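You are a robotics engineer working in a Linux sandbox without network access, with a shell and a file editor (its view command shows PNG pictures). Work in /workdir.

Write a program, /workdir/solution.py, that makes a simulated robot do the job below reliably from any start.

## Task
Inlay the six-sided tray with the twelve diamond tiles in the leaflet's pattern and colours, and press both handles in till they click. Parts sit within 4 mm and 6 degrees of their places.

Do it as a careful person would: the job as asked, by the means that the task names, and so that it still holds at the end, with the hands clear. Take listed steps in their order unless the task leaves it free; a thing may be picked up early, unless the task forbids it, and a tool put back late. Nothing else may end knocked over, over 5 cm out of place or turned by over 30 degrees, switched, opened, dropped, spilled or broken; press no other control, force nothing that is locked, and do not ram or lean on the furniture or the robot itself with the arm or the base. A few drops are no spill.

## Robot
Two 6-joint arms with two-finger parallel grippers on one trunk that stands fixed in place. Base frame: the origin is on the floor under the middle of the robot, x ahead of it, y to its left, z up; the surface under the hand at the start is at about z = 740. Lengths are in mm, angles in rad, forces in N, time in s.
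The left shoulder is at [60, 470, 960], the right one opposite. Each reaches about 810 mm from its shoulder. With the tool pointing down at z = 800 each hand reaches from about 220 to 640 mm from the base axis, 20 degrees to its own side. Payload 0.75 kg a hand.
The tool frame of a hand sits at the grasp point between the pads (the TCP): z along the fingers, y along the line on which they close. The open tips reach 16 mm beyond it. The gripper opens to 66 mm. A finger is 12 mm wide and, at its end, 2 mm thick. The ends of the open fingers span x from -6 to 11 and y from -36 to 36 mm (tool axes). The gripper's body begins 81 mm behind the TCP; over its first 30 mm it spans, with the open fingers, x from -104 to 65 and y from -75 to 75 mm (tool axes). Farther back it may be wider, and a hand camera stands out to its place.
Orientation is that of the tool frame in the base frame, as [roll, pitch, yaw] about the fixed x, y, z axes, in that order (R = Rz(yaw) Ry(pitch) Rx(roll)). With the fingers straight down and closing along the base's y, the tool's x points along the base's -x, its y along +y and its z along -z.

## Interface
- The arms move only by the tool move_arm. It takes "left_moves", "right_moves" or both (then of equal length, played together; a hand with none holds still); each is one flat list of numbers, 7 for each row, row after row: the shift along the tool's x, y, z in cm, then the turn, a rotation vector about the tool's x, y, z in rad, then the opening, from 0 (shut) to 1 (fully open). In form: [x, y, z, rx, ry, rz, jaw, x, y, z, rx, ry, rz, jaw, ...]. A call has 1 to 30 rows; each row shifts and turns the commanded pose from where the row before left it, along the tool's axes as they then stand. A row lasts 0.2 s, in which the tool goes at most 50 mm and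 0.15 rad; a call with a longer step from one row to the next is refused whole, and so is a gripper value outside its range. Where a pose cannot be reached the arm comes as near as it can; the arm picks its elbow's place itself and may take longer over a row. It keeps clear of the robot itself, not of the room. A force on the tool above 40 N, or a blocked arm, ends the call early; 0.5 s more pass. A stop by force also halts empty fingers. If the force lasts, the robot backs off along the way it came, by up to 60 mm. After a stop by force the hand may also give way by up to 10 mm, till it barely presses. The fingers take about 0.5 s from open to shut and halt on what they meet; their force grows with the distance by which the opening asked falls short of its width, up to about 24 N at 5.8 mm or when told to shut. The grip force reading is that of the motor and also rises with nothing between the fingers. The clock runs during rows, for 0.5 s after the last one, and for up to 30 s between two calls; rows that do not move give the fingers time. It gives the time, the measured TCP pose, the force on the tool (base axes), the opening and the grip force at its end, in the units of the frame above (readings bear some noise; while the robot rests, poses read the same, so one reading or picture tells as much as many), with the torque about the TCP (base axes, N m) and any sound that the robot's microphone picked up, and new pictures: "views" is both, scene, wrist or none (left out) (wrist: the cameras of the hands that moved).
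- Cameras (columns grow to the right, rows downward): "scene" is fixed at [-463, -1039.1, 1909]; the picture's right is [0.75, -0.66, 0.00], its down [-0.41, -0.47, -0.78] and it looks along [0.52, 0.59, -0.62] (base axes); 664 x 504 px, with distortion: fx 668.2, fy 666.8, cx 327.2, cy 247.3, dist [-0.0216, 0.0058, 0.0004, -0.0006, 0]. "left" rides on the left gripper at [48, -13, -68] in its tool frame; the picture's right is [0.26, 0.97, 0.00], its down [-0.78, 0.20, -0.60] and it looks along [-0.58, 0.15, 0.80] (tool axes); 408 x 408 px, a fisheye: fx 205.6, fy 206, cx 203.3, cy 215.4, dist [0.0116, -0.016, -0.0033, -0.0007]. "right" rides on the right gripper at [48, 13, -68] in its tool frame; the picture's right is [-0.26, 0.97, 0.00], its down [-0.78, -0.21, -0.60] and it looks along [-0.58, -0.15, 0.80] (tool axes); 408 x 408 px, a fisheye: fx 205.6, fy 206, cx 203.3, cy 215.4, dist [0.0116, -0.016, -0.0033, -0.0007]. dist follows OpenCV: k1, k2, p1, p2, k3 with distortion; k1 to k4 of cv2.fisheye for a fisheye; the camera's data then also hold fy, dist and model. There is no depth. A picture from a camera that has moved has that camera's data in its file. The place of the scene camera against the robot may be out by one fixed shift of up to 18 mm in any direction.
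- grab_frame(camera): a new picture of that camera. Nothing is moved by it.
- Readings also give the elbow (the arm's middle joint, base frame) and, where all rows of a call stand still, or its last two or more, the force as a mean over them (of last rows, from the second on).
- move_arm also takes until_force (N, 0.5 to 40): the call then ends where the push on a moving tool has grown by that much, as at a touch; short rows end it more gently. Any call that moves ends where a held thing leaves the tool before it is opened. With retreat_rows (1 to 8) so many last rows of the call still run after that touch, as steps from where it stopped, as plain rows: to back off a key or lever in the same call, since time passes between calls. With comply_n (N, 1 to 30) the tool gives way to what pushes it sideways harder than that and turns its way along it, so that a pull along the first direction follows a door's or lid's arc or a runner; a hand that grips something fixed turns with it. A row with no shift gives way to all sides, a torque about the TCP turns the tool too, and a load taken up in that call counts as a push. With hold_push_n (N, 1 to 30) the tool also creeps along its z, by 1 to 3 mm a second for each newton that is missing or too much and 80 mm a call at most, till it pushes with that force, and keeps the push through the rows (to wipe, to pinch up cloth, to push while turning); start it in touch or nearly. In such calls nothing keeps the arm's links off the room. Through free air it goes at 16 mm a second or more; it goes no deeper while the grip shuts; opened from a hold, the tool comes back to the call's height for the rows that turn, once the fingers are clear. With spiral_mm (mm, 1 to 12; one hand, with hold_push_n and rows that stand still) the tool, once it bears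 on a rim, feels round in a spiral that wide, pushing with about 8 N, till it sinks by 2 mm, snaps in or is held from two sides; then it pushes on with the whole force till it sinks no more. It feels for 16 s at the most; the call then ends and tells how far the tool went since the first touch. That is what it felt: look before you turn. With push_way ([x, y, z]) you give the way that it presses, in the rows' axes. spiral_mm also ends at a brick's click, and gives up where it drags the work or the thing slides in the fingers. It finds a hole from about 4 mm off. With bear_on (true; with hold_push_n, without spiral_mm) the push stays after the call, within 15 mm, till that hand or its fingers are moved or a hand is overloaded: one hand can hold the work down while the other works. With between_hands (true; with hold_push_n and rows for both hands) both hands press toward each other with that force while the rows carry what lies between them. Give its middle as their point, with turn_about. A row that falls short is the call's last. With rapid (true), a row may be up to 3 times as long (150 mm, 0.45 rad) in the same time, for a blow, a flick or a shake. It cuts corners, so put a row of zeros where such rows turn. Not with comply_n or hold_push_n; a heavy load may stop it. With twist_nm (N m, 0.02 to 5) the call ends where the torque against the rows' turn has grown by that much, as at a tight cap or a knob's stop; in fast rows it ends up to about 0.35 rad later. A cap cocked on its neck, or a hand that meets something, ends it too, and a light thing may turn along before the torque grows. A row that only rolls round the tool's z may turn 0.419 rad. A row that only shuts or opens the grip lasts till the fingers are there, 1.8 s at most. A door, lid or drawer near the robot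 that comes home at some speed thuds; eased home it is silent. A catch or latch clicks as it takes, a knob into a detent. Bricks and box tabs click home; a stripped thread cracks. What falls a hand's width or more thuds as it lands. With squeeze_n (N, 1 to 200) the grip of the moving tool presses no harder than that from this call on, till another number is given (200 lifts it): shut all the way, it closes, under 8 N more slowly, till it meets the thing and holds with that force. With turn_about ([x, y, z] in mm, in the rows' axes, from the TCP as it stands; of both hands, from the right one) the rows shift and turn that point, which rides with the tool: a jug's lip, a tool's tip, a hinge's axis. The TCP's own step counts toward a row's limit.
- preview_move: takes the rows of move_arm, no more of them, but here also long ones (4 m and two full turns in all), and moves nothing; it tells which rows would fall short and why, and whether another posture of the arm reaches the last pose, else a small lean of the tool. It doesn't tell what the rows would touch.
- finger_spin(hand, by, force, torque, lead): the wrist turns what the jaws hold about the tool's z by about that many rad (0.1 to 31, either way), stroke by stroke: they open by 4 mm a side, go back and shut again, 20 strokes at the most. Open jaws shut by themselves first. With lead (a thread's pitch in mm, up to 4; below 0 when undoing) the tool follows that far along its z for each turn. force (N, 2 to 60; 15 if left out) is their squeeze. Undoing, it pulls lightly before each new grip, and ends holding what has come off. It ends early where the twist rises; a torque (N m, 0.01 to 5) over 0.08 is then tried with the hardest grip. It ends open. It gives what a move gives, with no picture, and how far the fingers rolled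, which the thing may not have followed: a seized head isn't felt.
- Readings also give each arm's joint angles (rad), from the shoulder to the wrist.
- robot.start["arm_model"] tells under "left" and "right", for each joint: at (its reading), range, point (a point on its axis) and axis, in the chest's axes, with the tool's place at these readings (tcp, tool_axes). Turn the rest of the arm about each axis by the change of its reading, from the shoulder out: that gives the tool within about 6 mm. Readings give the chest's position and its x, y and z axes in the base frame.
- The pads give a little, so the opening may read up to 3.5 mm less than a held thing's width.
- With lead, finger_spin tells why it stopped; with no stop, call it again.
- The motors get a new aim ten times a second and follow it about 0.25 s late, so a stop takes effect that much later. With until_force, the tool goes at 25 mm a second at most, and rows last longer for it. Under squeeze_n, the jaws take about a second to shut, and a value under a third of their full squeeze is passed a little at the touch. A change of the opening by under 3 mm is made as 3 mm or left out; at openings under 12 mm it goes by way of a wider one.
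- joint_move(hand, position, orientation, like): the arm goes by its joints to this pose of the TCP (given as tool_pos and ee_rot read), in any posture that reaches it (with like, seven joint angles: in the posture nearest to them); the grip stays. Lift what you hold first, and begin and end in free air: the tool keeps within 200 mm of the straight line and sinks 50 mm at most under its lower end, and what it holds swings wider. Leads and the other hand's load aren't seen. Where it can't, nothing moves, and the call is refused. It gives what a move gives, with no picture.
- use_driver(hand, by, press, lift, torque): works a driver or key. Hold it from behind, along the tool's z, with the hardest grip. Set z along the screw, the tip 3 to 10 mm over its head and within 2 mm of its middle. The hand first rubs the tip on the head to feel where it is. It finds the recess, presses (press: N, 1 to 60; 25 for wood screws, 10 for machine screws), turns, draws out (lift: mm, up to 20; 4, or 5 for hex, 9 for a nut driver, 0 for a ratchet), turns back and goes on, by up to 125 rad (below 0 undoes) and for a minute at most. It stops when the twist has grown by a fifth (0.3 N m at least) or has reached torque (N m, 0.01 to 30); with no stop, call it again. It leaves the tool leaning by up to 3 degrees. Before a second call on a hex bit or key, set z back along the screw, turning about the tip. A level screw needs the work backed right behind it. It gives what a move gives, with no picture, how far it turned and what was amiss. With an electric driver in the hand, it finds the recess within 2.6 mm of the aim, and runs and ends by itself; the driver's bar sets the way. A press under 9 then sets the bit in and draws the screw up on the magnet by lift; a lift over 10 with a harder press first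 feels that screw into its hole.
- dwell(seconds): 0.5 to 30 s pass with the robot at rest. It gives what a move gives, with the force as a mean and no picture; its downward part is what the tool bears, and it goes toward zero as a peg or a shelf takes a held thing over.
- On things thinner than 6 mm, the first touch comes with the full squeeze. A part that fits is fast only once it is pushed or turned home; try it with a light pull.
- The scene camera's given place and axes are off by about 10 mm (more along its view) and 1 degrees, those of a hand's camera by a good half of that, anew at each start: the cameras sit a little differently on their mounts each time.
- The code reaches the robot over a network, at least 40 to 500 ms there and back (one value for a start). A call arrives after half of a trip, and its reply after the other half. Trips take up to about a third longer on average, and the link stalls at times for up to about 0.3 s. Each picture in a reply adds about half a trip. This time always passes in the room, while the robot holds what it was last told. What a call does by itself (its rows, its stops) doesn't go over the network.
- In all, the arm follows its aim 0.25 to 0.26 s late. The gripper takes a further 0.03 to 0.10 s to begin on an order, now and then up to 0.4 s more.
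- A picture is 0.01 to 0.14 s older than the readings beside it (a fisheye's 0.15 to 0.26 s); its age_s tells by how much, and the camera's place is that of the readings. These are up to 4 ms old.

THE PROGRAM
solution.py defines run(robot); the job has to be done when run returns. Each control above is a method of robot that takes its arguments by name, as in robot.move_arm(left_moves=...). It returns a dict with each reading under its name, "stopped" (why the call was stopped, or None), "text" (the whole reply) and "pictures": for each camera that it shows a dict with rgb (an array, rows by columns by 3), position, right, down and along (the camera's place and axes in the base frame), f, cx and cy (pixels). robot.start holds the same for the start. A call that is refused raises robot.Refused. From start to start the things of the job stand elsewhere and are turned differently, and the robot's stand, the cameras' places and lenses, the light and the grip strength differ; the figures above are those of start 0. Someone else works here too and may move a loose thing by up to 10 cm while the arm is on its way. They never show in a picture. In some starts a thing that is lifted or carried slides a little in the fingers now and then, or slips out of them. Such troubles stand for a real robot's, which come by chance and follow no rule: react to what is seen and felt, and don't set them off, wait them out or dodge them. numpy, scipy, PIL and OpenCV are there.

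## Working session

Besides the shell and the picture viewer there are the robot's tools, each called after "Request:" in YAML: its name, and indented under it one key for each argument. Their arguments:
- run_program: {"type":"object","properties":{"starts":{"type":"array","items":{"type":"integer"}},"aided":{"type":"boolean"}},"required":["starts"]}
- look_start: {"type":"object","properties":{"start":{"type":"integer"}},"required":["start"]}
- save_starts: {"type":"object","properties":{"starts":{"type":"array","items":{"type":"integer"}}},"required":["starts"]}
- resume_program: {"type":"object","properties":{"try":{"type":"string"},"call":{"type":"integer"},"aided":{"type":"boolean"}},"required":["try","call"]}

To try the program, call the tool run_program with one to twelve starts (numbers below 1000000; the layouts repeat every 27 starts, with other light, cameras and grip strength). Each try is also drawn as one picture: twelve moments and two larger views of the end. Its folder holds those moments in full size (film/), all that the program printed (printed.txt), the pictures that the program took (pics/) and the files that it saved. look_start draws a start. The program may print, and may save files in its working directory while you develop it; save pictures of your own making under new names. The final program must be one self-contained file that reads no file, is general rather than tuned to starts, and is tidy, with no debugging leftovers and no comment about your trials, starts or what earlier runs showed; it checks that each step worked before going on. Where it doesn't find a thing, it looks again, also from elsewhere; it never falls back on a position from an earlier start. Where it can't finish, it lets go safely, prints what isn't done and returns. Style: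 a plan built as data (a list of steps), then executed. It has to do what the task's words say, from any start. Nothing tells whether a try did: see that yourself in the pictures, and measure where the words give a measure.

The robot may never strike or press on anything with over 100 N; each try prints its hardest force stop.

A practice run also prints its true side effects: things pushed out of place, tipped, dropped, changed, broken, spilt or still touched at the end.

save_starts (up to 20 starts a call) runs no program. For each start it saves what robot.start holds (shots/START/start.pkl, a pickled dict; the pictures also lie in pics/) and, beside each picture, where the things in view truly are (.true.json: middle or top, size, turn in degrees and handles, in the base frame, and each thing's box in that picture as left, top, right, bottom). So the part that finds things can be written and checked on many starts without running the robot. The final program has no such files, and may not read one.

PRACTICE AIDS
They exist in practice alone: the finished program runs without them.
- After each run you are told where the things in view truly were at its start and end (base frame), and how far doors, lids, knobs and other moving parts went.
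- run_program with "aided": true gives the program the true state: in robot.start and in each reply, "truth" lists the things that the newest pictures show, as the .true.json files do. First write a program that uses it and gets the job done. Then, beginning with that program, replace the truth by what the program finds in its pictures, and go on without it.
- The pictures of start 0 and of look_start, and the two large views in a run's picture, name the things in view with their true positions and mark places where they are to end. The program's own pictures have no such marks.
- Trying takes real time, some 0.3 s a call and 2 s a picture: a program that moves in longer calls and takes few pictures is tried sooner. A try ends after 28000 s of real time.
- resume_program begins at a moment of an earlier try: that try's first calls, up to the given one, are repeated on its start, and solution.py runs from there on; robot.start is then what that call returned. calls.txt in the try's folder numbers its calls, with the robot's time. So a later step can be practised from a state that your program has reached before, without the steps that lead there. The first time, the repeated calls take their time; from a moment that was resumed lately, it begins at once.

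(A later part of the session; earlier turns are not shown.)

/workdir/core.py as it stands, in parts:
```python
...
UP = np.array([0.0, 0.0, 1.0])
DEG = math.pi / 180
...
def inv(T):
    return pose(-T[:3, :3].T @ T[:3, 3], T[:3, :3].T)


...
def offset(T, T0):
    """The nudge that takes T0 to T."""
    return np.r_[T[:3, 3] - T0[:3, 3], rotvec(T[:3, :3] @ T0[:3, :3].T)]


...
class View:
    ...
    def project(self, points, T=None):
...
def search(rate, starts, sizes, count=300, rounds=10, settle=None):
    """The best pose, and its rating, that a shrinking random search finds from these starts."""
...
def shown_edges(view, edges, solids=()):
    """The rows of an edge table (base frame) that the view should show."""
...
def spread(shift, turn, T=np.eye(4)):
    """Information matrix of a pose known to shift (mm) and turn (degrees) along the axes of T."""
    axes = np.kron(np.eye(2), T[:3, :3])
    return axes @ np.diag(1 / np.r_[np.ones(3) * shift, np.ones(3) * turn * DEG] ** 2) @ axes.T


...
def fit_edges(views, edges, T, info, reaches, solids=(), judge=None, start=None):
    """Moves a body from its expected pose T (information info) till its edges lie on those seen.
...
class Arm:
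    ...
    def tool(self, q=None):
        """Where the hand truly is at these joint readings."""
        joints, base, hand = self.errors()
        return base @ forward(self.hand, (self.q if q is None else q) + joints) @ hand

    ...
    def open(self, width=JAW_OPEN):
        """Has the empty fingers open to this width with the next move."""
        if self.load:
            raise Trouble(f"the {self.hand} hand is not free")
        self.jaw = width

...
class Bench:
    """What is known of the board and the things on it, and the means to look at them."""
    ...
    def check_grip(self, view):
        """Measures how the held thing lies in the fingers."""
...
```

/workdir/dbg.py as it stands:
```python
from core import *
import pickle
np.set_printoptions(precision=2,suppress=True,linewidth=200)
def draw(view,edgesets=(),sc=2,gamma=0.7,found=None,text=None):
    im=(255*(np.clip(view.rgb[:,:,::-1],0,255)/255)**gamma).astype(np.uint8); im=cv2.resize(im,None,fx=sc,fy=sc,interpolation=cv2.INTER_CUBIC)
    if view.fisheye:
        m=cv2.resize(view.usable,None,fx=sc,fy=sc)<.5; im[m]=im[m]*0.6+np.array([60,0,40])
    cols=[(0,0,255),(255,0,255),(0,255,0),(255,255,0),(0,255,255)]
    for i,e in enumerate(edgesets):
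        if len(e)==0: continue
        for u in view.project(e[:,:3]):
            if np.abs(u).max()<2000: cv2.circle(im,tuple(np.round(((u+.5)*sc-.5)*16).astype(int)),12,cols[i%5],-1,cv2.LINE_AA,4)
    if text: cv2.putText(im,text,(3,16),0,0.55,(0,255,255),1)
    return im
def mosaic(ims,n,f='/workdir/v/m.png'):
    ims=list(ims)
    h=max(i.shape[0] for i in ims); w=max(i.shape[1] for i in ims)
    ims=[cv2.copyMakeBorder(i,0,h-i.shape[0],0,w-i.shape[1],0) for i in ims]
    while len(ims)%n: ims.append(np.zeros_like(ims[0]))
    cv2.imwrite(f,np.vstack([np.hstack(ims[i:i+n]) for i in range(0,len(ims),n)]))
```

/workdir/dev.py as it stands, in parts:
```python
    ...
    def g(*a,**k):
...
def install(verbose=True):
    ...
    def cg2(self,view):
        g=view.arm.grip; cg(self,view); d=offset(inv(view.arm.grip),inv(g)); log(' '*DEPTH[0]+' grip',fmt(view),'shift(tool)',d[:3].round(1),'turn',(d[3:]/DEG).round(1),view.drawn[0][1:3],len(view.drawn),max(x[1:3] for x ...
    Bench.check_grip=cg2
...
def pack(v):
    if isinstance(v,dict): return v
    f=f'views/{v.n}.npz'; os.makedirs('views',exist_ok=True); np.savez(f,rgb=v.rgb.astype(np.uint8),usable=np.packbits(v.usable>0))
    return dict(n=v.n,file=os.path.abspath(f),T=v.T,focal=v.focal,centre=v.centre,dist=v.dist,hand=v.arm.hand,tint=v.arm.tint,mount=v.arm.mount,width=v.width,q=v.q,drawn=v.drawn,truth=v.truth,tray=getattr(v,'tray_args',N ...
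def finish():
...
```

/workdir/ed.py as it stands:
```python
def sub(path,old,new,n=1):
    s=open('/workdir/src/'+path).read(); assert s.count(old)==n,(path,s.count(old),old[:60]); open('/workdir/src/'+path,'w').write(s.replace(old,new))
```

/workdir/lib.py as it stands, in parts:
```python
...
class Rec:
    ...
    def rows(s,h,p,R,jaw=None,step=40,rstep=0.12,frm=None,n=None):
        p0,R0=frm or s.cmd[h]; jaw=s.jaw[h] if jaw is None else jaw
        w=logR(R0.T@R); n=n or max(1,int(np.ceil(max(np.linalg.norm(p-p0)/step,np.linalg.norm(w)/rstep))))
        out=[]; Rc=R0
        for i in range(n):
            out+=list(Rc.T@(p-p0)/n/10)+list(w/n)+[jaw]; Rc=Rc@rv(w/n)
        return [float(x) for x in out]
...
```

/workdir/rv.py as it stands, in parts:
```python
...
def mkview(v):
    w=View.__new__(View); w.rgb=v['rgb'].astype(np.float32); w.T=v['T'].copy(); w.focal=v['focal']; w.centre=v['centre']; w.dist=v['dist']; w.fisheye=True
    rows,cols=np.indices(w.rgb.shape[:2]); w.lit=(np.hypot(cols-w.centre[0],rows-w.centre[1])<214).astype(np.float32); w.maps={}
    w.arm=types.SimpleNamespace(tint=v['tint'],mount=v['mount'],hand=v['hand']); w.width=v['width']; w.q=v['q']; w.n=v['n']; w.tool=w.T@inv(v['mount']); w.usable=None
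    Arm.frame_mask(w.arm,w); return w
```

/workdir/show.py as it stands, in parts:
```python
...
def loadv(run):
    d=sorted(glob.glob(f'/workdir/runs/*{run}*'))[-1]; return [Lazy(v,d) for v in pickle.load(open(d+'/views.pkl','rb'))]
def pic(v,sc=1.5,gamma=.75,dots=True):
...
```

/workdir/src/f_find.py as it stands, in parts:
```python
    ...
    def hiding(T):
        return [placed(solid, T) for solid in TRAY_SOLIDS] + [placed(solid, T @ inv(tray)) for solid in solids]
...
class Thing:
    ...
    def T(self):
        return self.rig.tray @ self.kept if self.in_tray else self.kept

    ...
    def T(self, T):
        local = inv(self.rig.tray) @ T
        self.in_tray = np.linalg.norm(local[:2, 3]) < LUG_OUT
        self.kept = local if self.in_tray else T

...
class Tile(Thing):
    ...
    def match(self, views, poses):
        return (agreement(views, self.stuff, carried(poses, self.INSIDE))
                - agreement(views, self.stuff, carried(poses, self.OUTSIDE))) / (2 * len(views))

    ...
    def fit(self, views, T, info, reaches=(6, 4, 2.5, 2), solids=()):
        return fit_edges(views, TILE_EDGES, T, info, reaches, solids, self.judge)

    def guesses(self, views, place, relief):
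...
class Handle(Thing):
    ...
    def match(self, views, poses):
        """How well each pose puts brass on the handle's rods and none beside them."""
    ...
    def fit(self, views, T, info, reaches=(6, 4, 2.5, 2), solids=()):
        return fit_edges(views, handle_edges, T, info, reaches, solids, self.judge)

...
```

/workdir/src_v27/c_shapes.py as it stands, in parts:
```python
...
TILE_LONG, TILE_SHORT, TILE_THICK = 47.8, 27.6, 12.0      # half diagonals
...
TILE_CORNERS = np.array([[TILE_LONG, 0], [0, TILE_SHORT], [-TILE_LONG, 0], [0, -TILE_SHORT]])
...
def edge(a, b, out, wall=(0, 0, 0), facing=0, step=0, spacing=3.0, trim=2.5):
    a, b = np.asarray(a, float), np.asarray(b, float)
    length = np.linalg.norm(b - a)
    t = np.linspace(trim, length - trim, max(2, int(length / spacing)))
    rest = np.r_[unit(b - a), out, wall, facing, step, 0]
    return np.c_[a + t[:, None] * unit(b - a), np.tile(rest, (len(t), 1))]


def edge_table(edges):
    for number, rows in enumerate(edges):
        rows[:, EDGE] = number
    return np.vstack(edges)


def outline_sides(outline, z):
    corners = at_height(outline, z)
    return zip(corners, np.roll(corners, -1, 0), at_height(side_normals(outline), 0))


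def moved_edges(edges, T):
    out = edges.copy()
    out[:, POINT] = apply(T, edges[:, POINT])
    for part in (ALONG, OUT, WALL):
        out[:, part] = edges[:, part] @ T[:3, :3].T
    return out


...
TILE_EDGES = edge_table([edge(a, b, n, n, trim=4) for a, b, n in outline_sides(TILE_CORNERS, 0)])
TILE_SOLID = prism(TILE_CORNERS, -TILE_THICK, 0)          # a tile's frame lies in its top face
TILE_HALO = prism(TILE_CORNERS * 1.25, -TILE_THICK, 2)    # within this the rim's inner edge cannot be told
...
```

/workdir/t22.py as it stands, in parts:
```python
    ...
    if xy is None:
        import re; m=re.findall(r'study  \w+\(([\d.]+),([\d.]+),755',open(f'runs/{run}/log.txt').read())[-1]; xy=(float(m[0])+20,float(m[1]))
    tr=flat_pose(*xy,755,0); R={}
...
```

View /workdir/v/m.png

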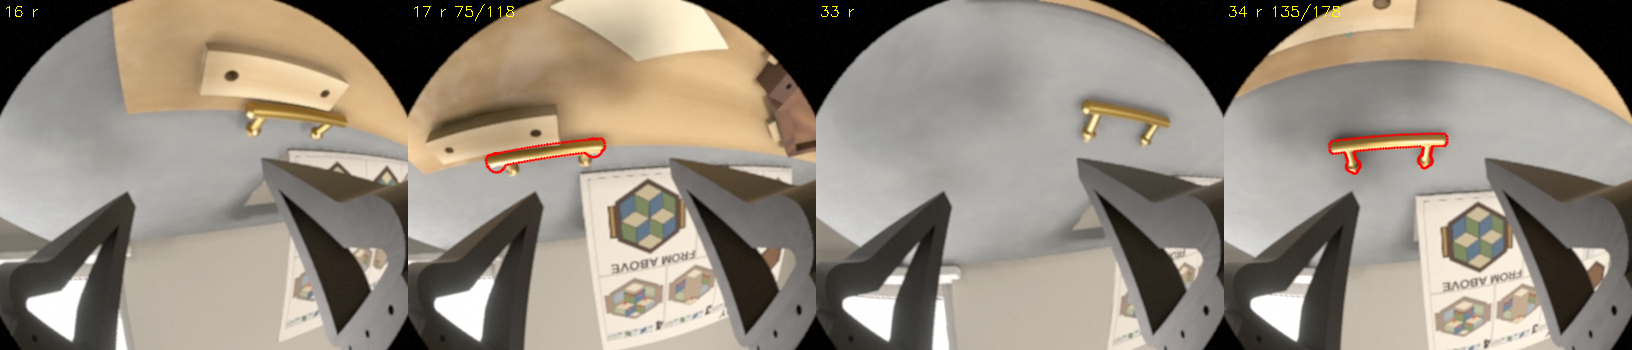

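```bash
cd /workdir && for r in 12 14; do echo == $r; grep -n -B5 -E "! set_tile.*beyond" runs/029_start$r/log.txt | cut -c1-180 | grep -v -E 'set_jaw|tray view|pick'; done; grep -A14 -E "! lay_tile.*beyond" runs/029_start14/log.txt | cut -c1-200; cat src/b_kin.py
```

```text
== 12
80-166    grip view28 shift(tool) [-0.9 -0.3  0. ] turn [ 0.3 -0.   0.3] (53, 55) 1 (53, 55) w 46.7
82-168    go R (536.0,2.2,808.2 y-119.1 t30.0) miss [ 0.5 -0.6 -1.2] [ 0.  -0.2  0.4] F [1.5, 0.8, 0.1]
83-169    grip view29 shift(tool) [ 6.2  0.6 -2.4] turn [-4.9 -8.1  1.9] (41, 54) 35 (48, 58) w 46.7
85:169  ! set_tile Trouble("a pose is beyond the right arm's reach")
--
132-297    grip view48 shift(tool) [-1.9 -0.9  1. ] turn [ 0.7  0.2 -0.3] (51, 54) 1 (51, 54) w 46.7
134-299    go R (536.1,1.7,808.4 y-119.2 t30.1) miss [0.9 0.2 0.8] [0.1 0.  0.1] F [0.3, 1.3, 0.5]
135-300    grip view49 shift(tool) [ 6.4  0.6 -2.6] turn [-4.3 -8.4  2. ] (46, 55) 35 (55, 58) w 46.7
137:300  ! set_tile Trouble("a pose is beyond the right arm's reach")
--
181-416   < fetch  = <1.78 green(526.2,313.9,767.3 y92.4 t0.3) L w48/60 c0.41 tool-tilt35 ->(541.7,8.5,783.0 y30.5 t0.0)> 
182-416 ROOM 2.4 [-1.   1.8]
183-420    grip view68 shift(tool) [ 5.3 -4.1 -1. ] turn [ 5.5 -8.6 -2.9] (42, 61) 35 (47, 61) w 46.7
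185:420  ! set_tile Trouble("a pose is beyond the left arm's reach")
== 14
349-653    go R (534.5,-46.1,802.5 y-178.2 t18.6) miss [-1.9  0.3  0. ] [-0.2  0.4 -0. ] F [0.4, 0.4, 0.2]
350-656    go R (534.5,-46.1,792.3 y-178.2 t18.6) miss [-0.2 -0.1 -4.1] [ 0.2  0.3 -0. ] F [0.3, 1.1, 7.3]
351-656    grip view83 shift(tool) [-0.4  0.1 -0.2] turn [-0.1 -4.4 -0.1] (50, 60) 35 (50, 61) w 46.6
353-656 SINK 2.0 of 5.5 [-0.1  0. ] [-0.2 -4.7  0.4]
354:656  ! set_tile Trouble("a pose is beyond the right arm's reach")
656 ! lay_tile Trouble("a pose is beyond the right arm's reach")
656 > find_tray  L
670  < spot_tray  = [(493.5,-19.5,756.7 y0.5 t1.2) 0.68] 
670   tray view84 165 169 [ 1.  -0.2 -0.3] [ 0.03 -0.04 -0.1 ]
670 < find_tray  = view84 
670 > survey 
675   tray view85 109 127 [ 1.3  0.3 -0.2] [ 0.03 -0.03  0.08]
684   tray view87 209 219 [-0.6 -0.2 -0.4] [0.03 0.06 0.16]
684 ! survey Trouble('the right hand is not free')
684 > review_inlay 
688   tray view88 185 208 [-0.1  0.4  0.1] [-0.19  0.08  0.08]
688   refind view88 blue(453.4,-97.0,774.2 y-29.9 t0.8) True (58, 60) [ 0.3 -0.9 -0.2] [-0.8 -0.8  0.4]
688   refind view88 blue(534.7,51.3,776.8 y-29.2 t1.1) True (71, 72) [-1.4 -0.9  2.1] [0.9 1.4 0.7]
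688   refind view88 green(452.1,50.4,775.2 y-149.4 t1.2) True (72, 72) [-0.7 -0.4  0.6] [0.5 0.7 0.2]
688   refind view88 green(539.1,-95.1,775.4 y-147.6 t2.6) True (44, 45) [0.9 0.3 1.1] [ 0.3 -2.5  2. ]

# ---------------------------------------------------------------- arm

UPPER_ARM = np.array([60.0, 0.0, 300.0])
FOREARM, HAND_LENGTH = 300.0, 199.7
JOINT_LOW = np.array([-3.05, -1.81, 0.20, -3.05, -1.83, -3.05])
JOINT_HIGH = np.array([3.05, 1.2217, 3.10, 3.05, 2.19, 3.05])


def shoulder(hand):
    return np.array([60.0, 470.0 * SIDE[hand], 960.0])


def forward(hand, q, frames=False):
    """Pose of the TCP; with frames also the joints' axes and a point on each."""
    R0 = rot_z(q[0])
    R2 = R0 @ rot_y(q[1] + q[2])
    R3 = R2 @ rot_z(q[3])
    R = R3 @ rot_y(q[4]) @ rot_z(q[5])
    base = shoulder(hand)
    elbow = base + R0 @ rot_y(q[1]) @ UPPER_ARM
    wrist = elbow + FOREARM * R2[:, 2]
    T = pose(wrist + HAND_LENGTH * R[:, 2], R)
    if not frames:
        return T
    axes = np.array([UP, R0[:, 1], R0[:, 1], R2[:, 2], R3[:, 1], R[:, 2]])
    return T, axes, np.array([base, base, elbow, wrist, wrist, wrist])


def jacobian(hand, q, point=None):
    T, axes, points = forward(hand, q, True)
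    point = T[:3, 3] if point is None else point
    return np.vstack([np.cross(axes, point - points).T, axes.T])


def inverse(hand, T):
    """Joint angles for one pose or many, elbow up and wrist bent down; nan beyond the arm's length."""
    w = T[..., :3, 3] - HAND_LENGTH * T[..., :3, 2] - shoulder(hand)
    upper, crook = np.linalg.norm(UPPER_ARM), math.atan2(UPPER_ARM[0], UPPER_ARM[2])
    fold = ((w ** 2).sum(-1) - upper ** 2 - FOREARM ** 2) / (2 * upper * FOREARM)
    bend, waist = np.arccos(np.where(np.abs(fold) < 1, fold, np.nan)), np.arctan2(w[..., 1], w[..., 0])
    first = (np.arctan2(np.hypot(w[..., 0], w[..., 1]), w[..., 2])
             - np.arctan2(FOREARM * np.sin(bend), upper + FOREARM * np.cos(bend)))
    cw, sw, cp, sp = np.cos(waist), np.sin(waist), np.cos(first + bend), np.sin(first + bend)
    forearm = np.stack([cw * cp, sw * cp, -sp, -sw, cw, 0 * cw, cw * sp, sw * sp, cp], -1)
    M = forearm.reshape(w.shape + (3,)) @ T[..., :3, :3]
    return np.stack([waist, first - crook, bend + crook, np.arctan2(M[..., 1, 2], M[..., 0, 2]),
                     np.arccos(np.clip(M[..., 2, 2], -1, 1)), np.arctan2(M[..., 2, 1], -M[..., 2, 0])], -1)


def joint_room(q):
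    """How far (rad) postures are from the joints' ends, a stretched elbow and a straight wrist."""
    ends = np.minimum(q - JOINT_LOW, JOINT_HIGH - q).min(-1)
    return np.nan_to_num(np.min([ends, (q[..., 2] - 0.35) * 0.35, (q[..., 4] - 0.15) * 0.6], 0), nan=-1.0)
```

```bash
cd /workdir && python show.py 029_start12 28,29,49,68 1.0; cp v/m.png v/m1.png; python show.py 029_start12 29,68 2.0 nodots
```

```text
(no output)
```

View /workdir/v/m1.png

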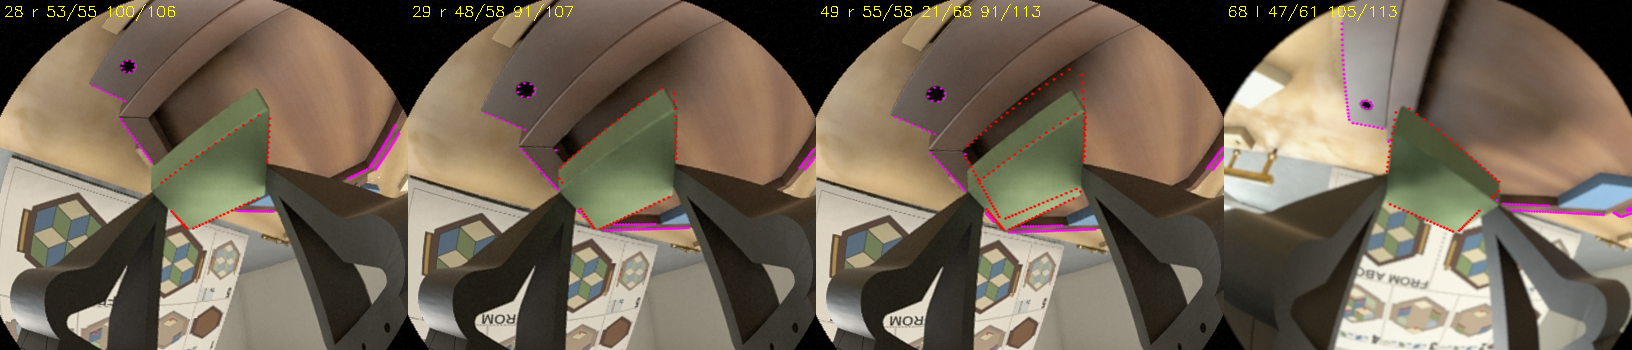

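```bash
cd /workdir && sed -n 56,89p src/c_shapes.py; grep -n "def shown_edges" -A100 src/d_vision.py | sed -n 1,112p; cat rv.py
```

```text
# A row of an edge table: point, direction, way out of its face, outward normal of the wall
# it belongs to, whether that wall has to show (1), be hidden (-1) or either (0), the sign of
# the step in brightness on the way out (0: any), and the number of the edge.
POINT, ALONG, OUT, WALL, FACING, STEP, EDGE = slice(0, 3), slice(3, 6), slice(6, 9), slice(9, 12), 12, 13, 14


def edge(a, b, out, wall=(0, 0, 0), facing=0, step=0, spacing=3.0, trim=2.5):
    a, b = np.asarray(a, float), np.asarray(b, float)
    length = np.linalg.norm(b - a)
    t = np.linspace(trim, length - trim, max(2, int(length / spacing)))
    rest = np.r_[unit(b - a), out, wall, facing, step, 0]
    return np.c_[a + t[:, None] * unit(b - a), np.tile(rest, (len(t), 1))]


def edge_table(edges):
    for number, rows in enumerate(edges):
        rows[:, EDGE] = number
    return np.vstack(edges)


def outline_sides(outline, z):
    corners = at_height(outline, z)
    return zip(corners, np.roll(corners, -1, 0), at_height(side_normals(outline), 0))


def moved_edges(edges, T):
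    out = edges.copy()
    out[:, POINT] = apply(T, edges[:, POINT])
    for part in (ALONG, OUT, WALL):
        out[:, part] = edges[:, part] @ T[:3, :3].T
    return out


131:def shown_edges(view, edges, solids=()):
132-    """The rows of an edge table (base frame) that the view should show."""
133-    eye = view.T[:3, 3]
134-    to_eye = unit(eye - edges[:, POINT])
135-    facing = (to_eye * edges[:, WALL]).sum(1)
136-    keep = np.where(edges[:, FACING] > 0, facing > 0.3, (facing < -0.02) | (edges[:, FACING] == 0))
137-    keep &= view.sees(view.project(edges[:, POINT]))
138-    edges = edges[keep]
139-    return edges[~blocked(eye, edges[:, POINT] + 0.3 * UP, solids)] if len(edges) else edges
140-
141-
142-def find_steps(view, edges, reach, judge=None):
143-    """Looks across each edge sample, up to reach pixels, for the step that it should make.
144-
145-    judge(view, edges, inner, outer) rates a step by the pixels just inside and outside it.
146-    Gives the places found, the edges' normals in the picture, and a weight for each.
147-    """
148-    p = edges[:, POINT]
149-    uv = view.project(p)
150-    along = unit(view.project(p + 0.1 * edges[:, ALONG]) - uv)
151-    normal = np.c_[along[:, 1], -along[:, 0]]
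152-    normal *= np.sign(((view.project(p + 0.1 * edges[:, OUT]) - uv) * normal).sum(1))[:, None]
153-    s = np.arange(-round(2 * reach) - 6, round(2 * reach) + 7) / 2
154-    line = uv[:, None] + s[None, :, None] * normal[:, None]
155-    profile = sum(view.sample(line + k * along[:, None]) for k in (-1, 0, 1)) / 3
156-    slope = (profile[:, 4:] + 2 * profile[:, 3:-1] - 2 * profile[:, 1:-3] - profile[:, :-4])[:, 3:-3] / 4
157-    s, clear = s[5:-5], view.sees(line)
158-    clear = clear[:, 1:-9] & clear[:, 9:-1]
159-    step = edges[:, STEP, None, None]
160-    strength = np.linalg.norm(np.where(step != 0, np.maximum(step * slope @ TONES.T, 0), slope), axis=2)
161-    score = np.sqrt(strength / (profile[:, 5:-5].mean(2) + 40)) * np.exp(-0.7 * (s / reach) ** 2) * clear
162-    if judge:
163-        score = score * judge(view, edges, line[:, 1:-9], line[:, 9:-1])
164-    peak = (strength[:, 1:-1] >= strength[:, :-2]) & (strength[:, 1:-1] > strength[:, 2:])
165-    score = score[:, 1:-1] * peak
166-    rows, best = np.arange(len(p)), score.argmax(1)
167-    a, b, c = (strength[rows, best + k] for k in range(3))
168-    where = s[best + 1] + 0.25 * np.clip((a - c) / np.minimum(a - 2 * b + c, -1e-6), -1, 1)
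169-    weight = np.clip((score[rows, best] - 0.08) / 0.2, 0, 1) * (b > 3)
170-    return uv + where[:, None] * normal, normal, weight
171-
172-
173-def sensitivity(view, points, normal, pivot):
174-    """Pixels along each normal for a nudge of the points about the pivot."""
175-    uv = view.project(points)
176-    g = np.stack([((view.project(points + 0.05 * e) - uv) * normal).sum(1) / 0.05 for e in np.eye(3)], 1)
177-    return uv, np.c_[g, np.cross(points - pivot, g)]
178-
179-
180-def spread(shift, turn, T=np.eye(4)):
181-    """Information matrix of a pose known to shift (mm) and turn (degrees) along the axes of T."""
182-    axes = np.kron(np.eye(2), T[:3, :3])
183-    return axes @ np.diag(1 / np.r_[np.ones(3) * shift, np.ones(3) * turn * DEG] ** 2) @ axes.T
184-
185-
186-class Fit:
187-    """A fitted pose: T, its information, and how many edge samples were sought and met."""
188-
189-    def __init__(self, T, info, sought, met):
190-        self.T, self.info, self.sought, self.met = T, info, sought, met
191-        self.share, self.merit = met / max(sought, 1), met - 0.6 * sought
192-
193-
194-def fit_edges(views, edges, T, info, reaches, solids=(), judge=None, start=None):
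195-    """Moves a body from its expected pose T (information info) till its edges lie on those seen.
196-
197-    edges is the body's edge table, or gives it for the eye's place in the body's frame.
198-    """
199-    expected, T = T, T if start is None else start
200-    for reach in reaches:
201-        found = []
202-        for view in views:
203-            rows = edges(apply(inv(T), view.T[:3, 3])) if callable(edges) else edges
204-            rows = shown_edges(view, moved_edges(rows, T), solids(T) if callable(solids) else solids)
205-            if len(rows):
206-                uv, normal, weight = find_steps(view, rows, reach, judge)
207-                found.append((view, apply(inv(T), rows[:, POINT]), uv, normal, weight))
208-        for scale in np.maximum(np.array([0.6, 0.35, 0.2, 0.15]) * reach, 0.45):
209-            total, pull = info.copy(), info @ offset(expected, T)
210-            sought, met = 0, 0
211-            for view, local, uv, normal, weight in found:
212-                now, J = sensitivity(view, apply(T, local), normal, T[:3, 3])
213-                miss = ((uv - now) * normal).sum(1)
214-                w = weight / (1 + (miss / scale) ** 2) ** 2 / (1.0 + 0.25 * scale ** 2)
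215-                total += J.T @ (J * w[:, None])
216-                pull += J.T @ (w * miss)
217-                good = (weight > 0.2) & (np.abs(miss) < 0.9)
218-                sought, met = sought + len(w), met + int(good.sum())
219-            T = nudged(T, np.linalg.solve(total, pull))
220-    return Fit(T, total, sought, met)
221-
"""rebuild Views from views.pkl"""
from show import *
from core import *
import types
def mkview(v):
    w=View.__new__(View); w.rgb=v['rgb'].astype(np.float32); w.T=v['T'].copy(); w.focal=v['focal']; w.centre=v['centre']; w.dist=v['dist']; w.fisheye=True
    rows,cols=np.indices(w.rgb.shape[:2]); w.lit=(np.hypot(cols-w.centre[0],rows-w.centre[1])<214).astype(np.float32); w.maps={}
    w.arm=types.SimpleNamespace(tint=v['tint'],mount=v['mount'],hand=v['hand']); w.width=v['width']; w.q=v['q']; w.n=v['n']; w.tool=w.T@inv(v['mount']); w.usable=None
    Arm.frame_mask(w.arm,w); return w
```

```bash
cd /workdir && python - <<'E'
from ed import sub
sub('c_shapes.py','''TILE_SOLID =''','''HELD_TILE_EDGES = edge_table([edge(a, b, n, n, trim=4) for a, b, n in outline_sides(TILE_CORNERS, 0)] +
                             [edge(a, b, -UP, n, 1, trim=4) for a, b, n in outline_sides(TILE_CORNERS, -TILE_THICK)])
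TILE_SOLID =''')
sub('f_find.py','''        return fit_edges(views, TILE_EDGES, T, info, reaches, solids, self.judge)
''','''        held = any(arm.load is self for arm in self.rig.arms)
        return fit_edges(views, HELD_TILE_EDGES if held else TILE_EDGES, T, info, reaches, solids, self.judge)
''')
s=open('dev.py').read()
s=s.replace("g=view.arm.grip; cg(self,view)","g=view.arm.grip; ld=view.arm.load; view.grip_args=(ld.stuff,g,np.array([x for x in self.hiding(ld,view.arm.tool()[:3,3]) if len(x)==6],np.float32),view.T.copy()); cg(self,view)")
s=s.replace("tray=getattr(v,'tray_args',None))","tray=getattr(v,'tray_args',None),grip=getattr(v,'grip_args',None))")
open('dev.py','w').write(s)
E
./build.sh; grep -h -E "grip view.* w 4[0-9]" runs/029*/log.txt | awk '{print}' | python -c "
import sys,re
n=0;m=0
for l in sys.stdin:
    n+=1
    s=[float(x) for x in re.search(r'shift\(tool\) \[([^\]]*)',l).group(1).split()]
    if ') 1 (' not in l: m+=1
    if max(map(abs,s))>2.5: print(l.strip()[:120])
print(n,m)"
cat > t26.py <<'E'
from rv import *
import sys
V=loadv(sys.argv[1]); ims=[]
for n in map(int,sys.argv[2].split(',')):
    w=mkview(V[n]); arm=w.arm; rig=types.SimpleNamespace(arms=[arm],tray=np.eye(4)); t=Tile(rig,sys.argv[3],np.eye(4)); arm.load=t
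    P=np.array([w.tool@inv(g.T) for g in Tile.GRIPS]); T0=P[t.match([w],P).argmax()]
    arm.grip=inv(T0)@w.tool; arm.tool=lambda:w.tool; arm.reading=lambda k:46.7
    b=types.SimpleNamespace(hiding=lambda *a:[])
    f=t.fit([w],T0,spread((4,1,3),(6,6,3),w.tool),(8,5,3,2,2))
    Bench.check_grip(b,w); T=w.tool@inv(arm.grip); g=t.fit([w],T,spread(1,1),(2,))
    print(n,'first',f.met,f.sought,'final',g.met,g.sought,offset(inv(w.tool)@T,inv(w.tool)@T0)[:3].round(1),(offset(inv(w.tool)@T,inv(w.tool)@T0)[3:]/DEG).round(1))
    v=dict(V[n]); v['rgb']=V[n]['rgb']; rows=shown_edges(w,moved_edges(HELD_TILE_EDGES,T)); v['drawn']=[(w.project(rows[:,:3]),g.met,g.sought,'thing')]; ims.append(pic(v,1.0))
mosaic(ims,4)
E
python t26.py 029_start12 28,29,49,68 green
```

```text
169    grip view29 shift(tool) [ 6.2  0.6 -2.4] turn [-4.9 -8.1  1.9] (41, 54) 35 (48, 58) w 46.7
300    grip view49 shift(tool) [ 6.4  0.6 -2.6] turn [-4.3 -8.4  2. ] (46, 55) 35 (55, 58) w 46.7
420    grip view68 shift(tool) [ 5.3 -4.1 -1. ] turn [ 5.5 -8.6 -2.9] (42, 61) 35 (47, 61) w 46.7
1175    grip view157 shift(tool) [-2.6 -1.1 -1.3] turn [ 1.9 -0.1 -0. ] (53, 57) 1 (53, 57) w 46.7
350    grip view49 shift(tool) [ 0.5 -1.7 -3.2] turn [2.  2.4 1.6] (37, 52) 18 (47, 55) w 46.6
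644    grip view82 shift(tool) [ 5.4  0.5 -2.1] turn [-3.2 -7.9  2. ] (47, 58) 35 (49, 60) w 46.6
1379    grip view165 shift(tool) [3.3 0.4 1.9] turn [ -5.3 -11.1   1.5] (49, 59) 18 (53, 61) w 46.6
641    grip view81 shift(tool) [ 6.   0.9 -1.8] turn [-5.2 -8.   1.7] (47, 56) 35 (47, 56) w 46.8
684    grip view90 shift(tool) [-5.9  0.7  4. ] turn [3.7 4.1 0.2] (47, 58) 35 (50, 58) w 46.8
841     grip view106 shift(tool) [-0.4  3.3  1.1] turn [-1.3 -3.9  0.5] (43, 64) 35 (56, 59) w 46.8
199 28
28 first 71 73 final 71 73 [-0.9 -0.  -0.2] [0.2 5.  0.2]Traceback (most recent call last):
  File "/workdir/t26.py", line 10, in <module>
    Bench.check_grip(b,w); T=w.tool@inv(arm.grip); g=t.fit([w],T,spread(1,1),(2,))
    ~~~~~~~~~~~~~~~~^^^^^
  File "/workdir/core.py", line 1426, in check_grip
    raise Trouble(f"the {thing} cannot be made out in the fingers")
core.Trouble: the green tile cannot be made out in the fingers
```

View /workdir/v/m.png

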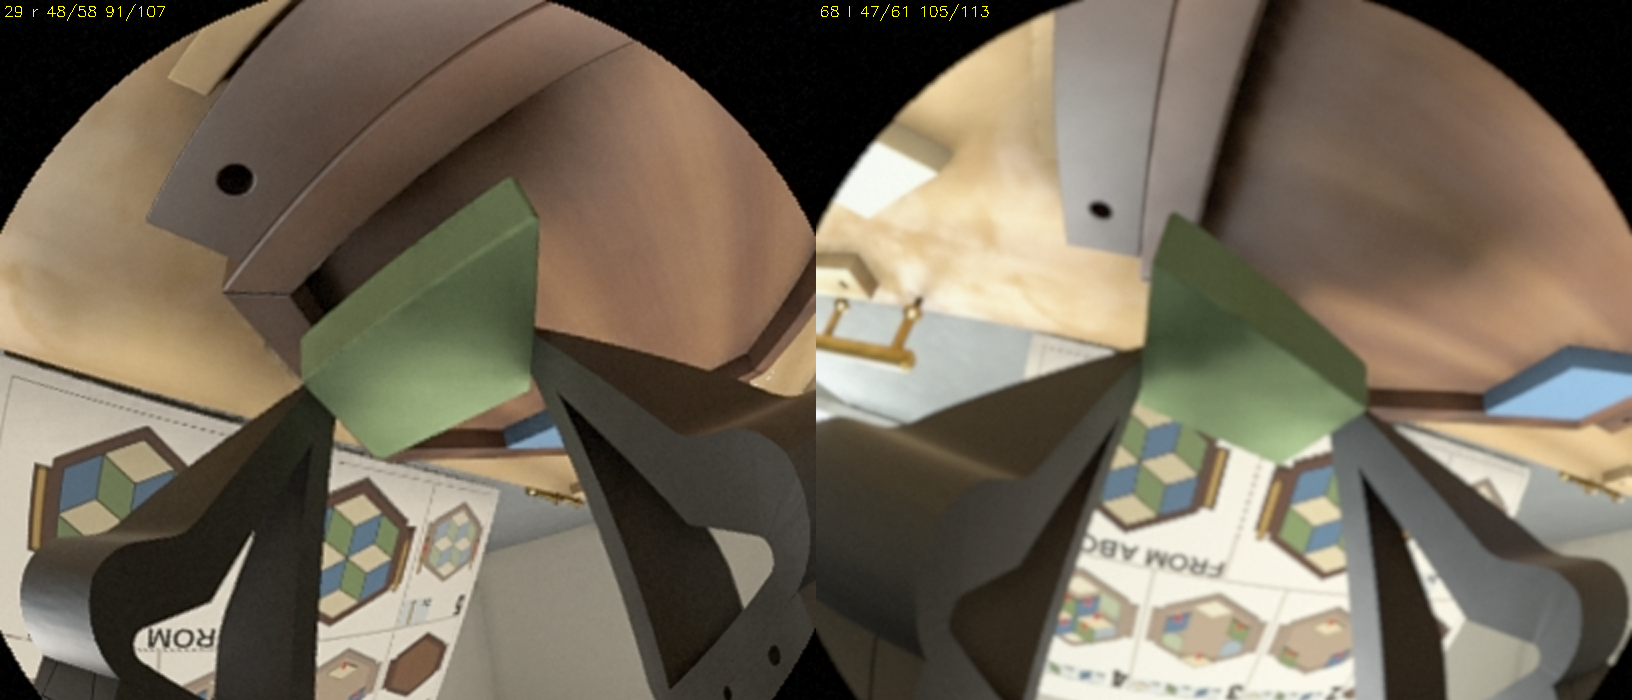

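```bash
cd /workdir && cat > t26.py <<'E'
from rv import *
import sys,re,core
top=lambda f:[edge(a,b,n,n,f,trim=4) for a,b,n in outline_sides(TILE_CORNERS,0)]
bot=[edge(a,b,-UP,n,1,trim=4) for a,b,n in outline_sides(TILE_CORNERS,-TILE_THICK)]
TAB=dict(top=edge_table(top(0)),both=edge_table(top(0)+bot),sil=edge_table(top(-1)+bot))
res=[]
for run in ('029_start12','029_start14','029_start3','029_start8'):
    V=loadv(run); col=None; G=None
    for l in open(f'runs/{run}/log.txt'):
        m=re.search(r'> pick  <\S+ (\w+)',l)
        if m: col=m.group(1); G=None
        m=re.search(r'grip view(\d+) .* w 4\d',l)
        if not m: continue
        n=int(m.group(1)); w=mkview(V[n]); arm=w.arm; rig=types.SimpleNamespace(arms=[arm],tray=np.eye(4)); t=Tile(rig,col,np.eye(4)); arm.load=t
        info=spread((4,1,3),(6,6,3),w.tool)
        if G is None:
            P=np.array([w.tool@inv(g.T) for g in Tile.GRIPS]); P=P[np.argsort(-t.match([w],P))[:8]]
            T0=max((fit_edges([w],TAB['both'],T,info,(8,5,3,2,2),(),t.judge) for T in P),key=lambda f:f.merit).T
        else: T0=w.tool@inv(G)
        F={k:fit_edges([w],e,T0,info,(8,5,3,2,2),(),t.judge) for k,e in TAB.items()}
        G=inv(F['both'].T)@w.tool
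        d={k:offset(inv(w.tool)@f.T,inv(w.tool)@F['both'].T) for k,f in F.items()}
        res.append([f.share for f in F.values()]+[F['sil'].sought]+[np.linalg.norm(d[k][:3]) for k in('top','sil')]+[np.linalg.norm(d[k][3:])/DEG for k in('top','sil')])
        if min(res[-1][1:3])<.75 or res[-1][5]>1.2: print(run,n,col,[(f.met,f.sought) for f in F.values()],np.round(res[-1][4:],1))
r=np.array(res); np.set_printoptions(suppress=True); print(np.percentile(r,[2,10,50,90,98],axis=0).round(2))
E
python t26.py
```

```text
029_start12 89 green [(55, 56), (55, 74), (50, 58)] [0.  5.1 0.  3.1]
029_start12 136 blue [(54, 56), (67, 73), (54, 57)] [1.8 1.3 2.1 2.6]
029_start12 161 cream [(55, 57), (55, 75), (37, 58)] [0.  0.2 0.  0.6]
029_start12 174 blue [(47, 58), (55, 75), (48, 57)] [0.5 1.1 0.7 2.6]
029_start12 184 green [(55, 57), (64, 76), (52, 57)] [2.7 1.5 1.4 3.1]
029_start14 71 green [(48, 60), (48, 74), (33, 59)] [0.  1.7 0.  3.2]
029_start14 72 green [(49, 59), (49, 72), (32, 58)] [0.  1.  0.  2.8]
029_start14 73 green [(48, 58), (46, 75), (31, 59)] [0.9 0.9 0.9 0.8]
029_start14 133 cream [(49, 54), (49, 72), (47, 55)] [0.1 2.  0.1 1.6]
029_start14 139 cream [(11, 52), (15, 70), (10, 49)] [0.4 1.  1.  2.9]
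029_start14 140 cream [(19, 52), (20, 70), (13, 49)] [0.1 0.2 0.4 0.7]
029_start14 141 cream [(16, 53), (16, 71), (13, 49)] [0.7 1.5 1.5 2.9]
029_start14 142 cream [(17, 52), (17, 70), (12, 49)] [0.3 0.2 0.1 0.2]
029_start14 143 cream [(16, 53), (16, 71), (14, 49)] [0.1 1.5 0.4 2.3]
029_start14 144 cream [(16, 52), (15, 71), (12, 49)] [0.9 1.2 1.4 3.1]
029_start14 145 cream [(21, 52), (22, 70), (16, 49)] [0.1 0.5 0.1 0.9]
029_start3 65 green [(56, 58), (56, 58), (39, 41)] [0.  1.4 0.  4.3]
029_start3 81 blue [(45, 60), (45, 78), (27, 58)] [0.  0.5 0.  1.4]
029_start3 82 blue [(39, 59), (39, 77), (24, 57)] [0.  1.8 0.  2.7]
029_start3 83 blue [(41, 58), (41, 77), (30, 57)] [0.  1.8 0.1 2.7]
029_start3 84 blue [(43, 59), (43, 77), (31, 58)] [0.  1.7 0.  2.5]
029_start3 85 blue [(45, 59), (45, 77), (30, 57)] [0.  1.2 0.  2.4]
029_start3 86 blue [(41, 59), (41, 77), (29, 57)] [0.  2.1 0.  3.5]
029_start3 87 blue [(44, 59), (44, 77), (32, 57)] [0.  1.4 0.  2.8]
029_start3 88 blue [(42, 60), (42, 78), (32, 58)] [0.  2.  0.  3.6]
029_start3 89 blue [(46, 58), (46, 76), (35, 57)] [0.  2.2 0.  3.7]
029_start3 90 blue [(47, 58), (46, 76), (32, 58)] [0.2 2.3 0.1 4.5]
029_start3 91 blue [(45, 58), (48, 75), (34, 58)] [0.  1.5 0.  3.8]
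029_start3 110 cream [(51, 57), (51, 75), (41, 57)] [0.  2.4 0.  2. ]
029_start8 52 green [(51, 60), (51, 70), (36, 58)] [0.  2.1 0.  5.4]
029_start8 53 green [(50, 60), (53, 70), (35, 54)] [0.  0.8 0.  1.7]
029_start8 54 green [(39, 58), (39, 72), (33, 56)] [0.  0.7 0.  0.8]
029_start8 82 green [(46, 60), (47, 78), (30, 58)] [0.1 1.2 0.1 3.2]
029_start8 83 green [(45, 60), (58, 75), (47, 60)] [2.  1.7 2.4 3.8]
029_start8 84 green [(31, 60), (34, 77), (34, 59)] [0.3 0.  0.4 0. ]
029_start8 90 blue [(45, 58), (45, 76), (31, 58)] [0.  1.1 0.  2.9]
029_start8 91 blue [(44, 58), (46, 76), (39, 59)] [0.  1.  0.  1.5]
029_start8 92 blue [(37, 56), (39, 74), (30, 58)] [0.  1.3 0.  2.9]
029_start8 93 blue [(37, 56), (36, 74), (34, 56)] [0.  0.9 0.  0.7]
029_start8 94 blue [(31, 56), (32, 74), (31, 56)] [0.  1.3 0.  1.3]
029_start8 114 cream [(52, 57), (53, 75), (41, 57)] [0.1 1.7 0.1 1. ]
029_start8 123 cream [(52, 57), (52, 75), (40, 58)] [0.  1.4 0.  1.7]
029_start8 132 blue [(45, 57), (46, 73), (32, 56)] [0.1 1.7 0.1 2.3]
029_start8 133 blue [(46, 57), (48, 75), (34, 57)] [0.  1.3 0.1 1.8]
029_start8 134 blue [(38, 56), (41, 75), (37, 57)] [0.4 1.1 0.7 1. ]
029_start8 140 green [(49, 58), (49, 58), (35, 56)] [0.  2.  0.  3.4]
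029_start8 142 green [(39, 57), (40, 69), (35, 51)] [0.2 0.1 0.1 0.2]
029_start8 143 green [(47, 58), (47, 58), (33, 57)] [0.  1.9 0.  5.1]
029_start8 144 green [(49, 58), (49, 59), (38, 53)] [0.  1.6 0.  4. ]
[[ 0.33  0.24  0.27 39.    0.    0.    0.    0.  ]
 [ 0.74  0.58  0.55 40.    0.    0.    0.    0.  ]
 [ 0.93  0.93  0.95 56.    0.05  0.4   0.06  0.65]
 [ 0.98  0.98  0.98 59.    0.81  1.51  0.8   2.87]
 [ 1.    0.99  1.   59.    1.66  2.09  1.48  4.04]]
```

```bash
cd /workdir && python - <<'E'
s=open('t26.py').read()
s=s.replace("res=[]","res=[]; ims=[]; SHOW={('029_start3',81),('029_start3',110),('029_start8',52),('029_start8',82),('029_start8',123),('029_start8',132),('029_start12',161),('029_start14',71)}")
s=s.replace("        d={k:","        if (run,n) in SHOW:\n            v=dict(V[n]); v['rgb']=V[n]['rgb']; f=F['both']; rows=shown_edges(w,moved_edges(TAB['both'],f.T)); v['drawn']=[(w.project(rows[:,:3]),f.met,f.sought,'thing')]; ims.append(pic(v,1.6)[40:400,140:540])\n        d={k:")
s+="\nmosaic(ims,4)"
open('t26.py','w').write(s)
E
python t26.py | tail -1
```

```text
 [ 1.    0.99  1.   59.    1.66  2.09  1.48  4.04]]
```

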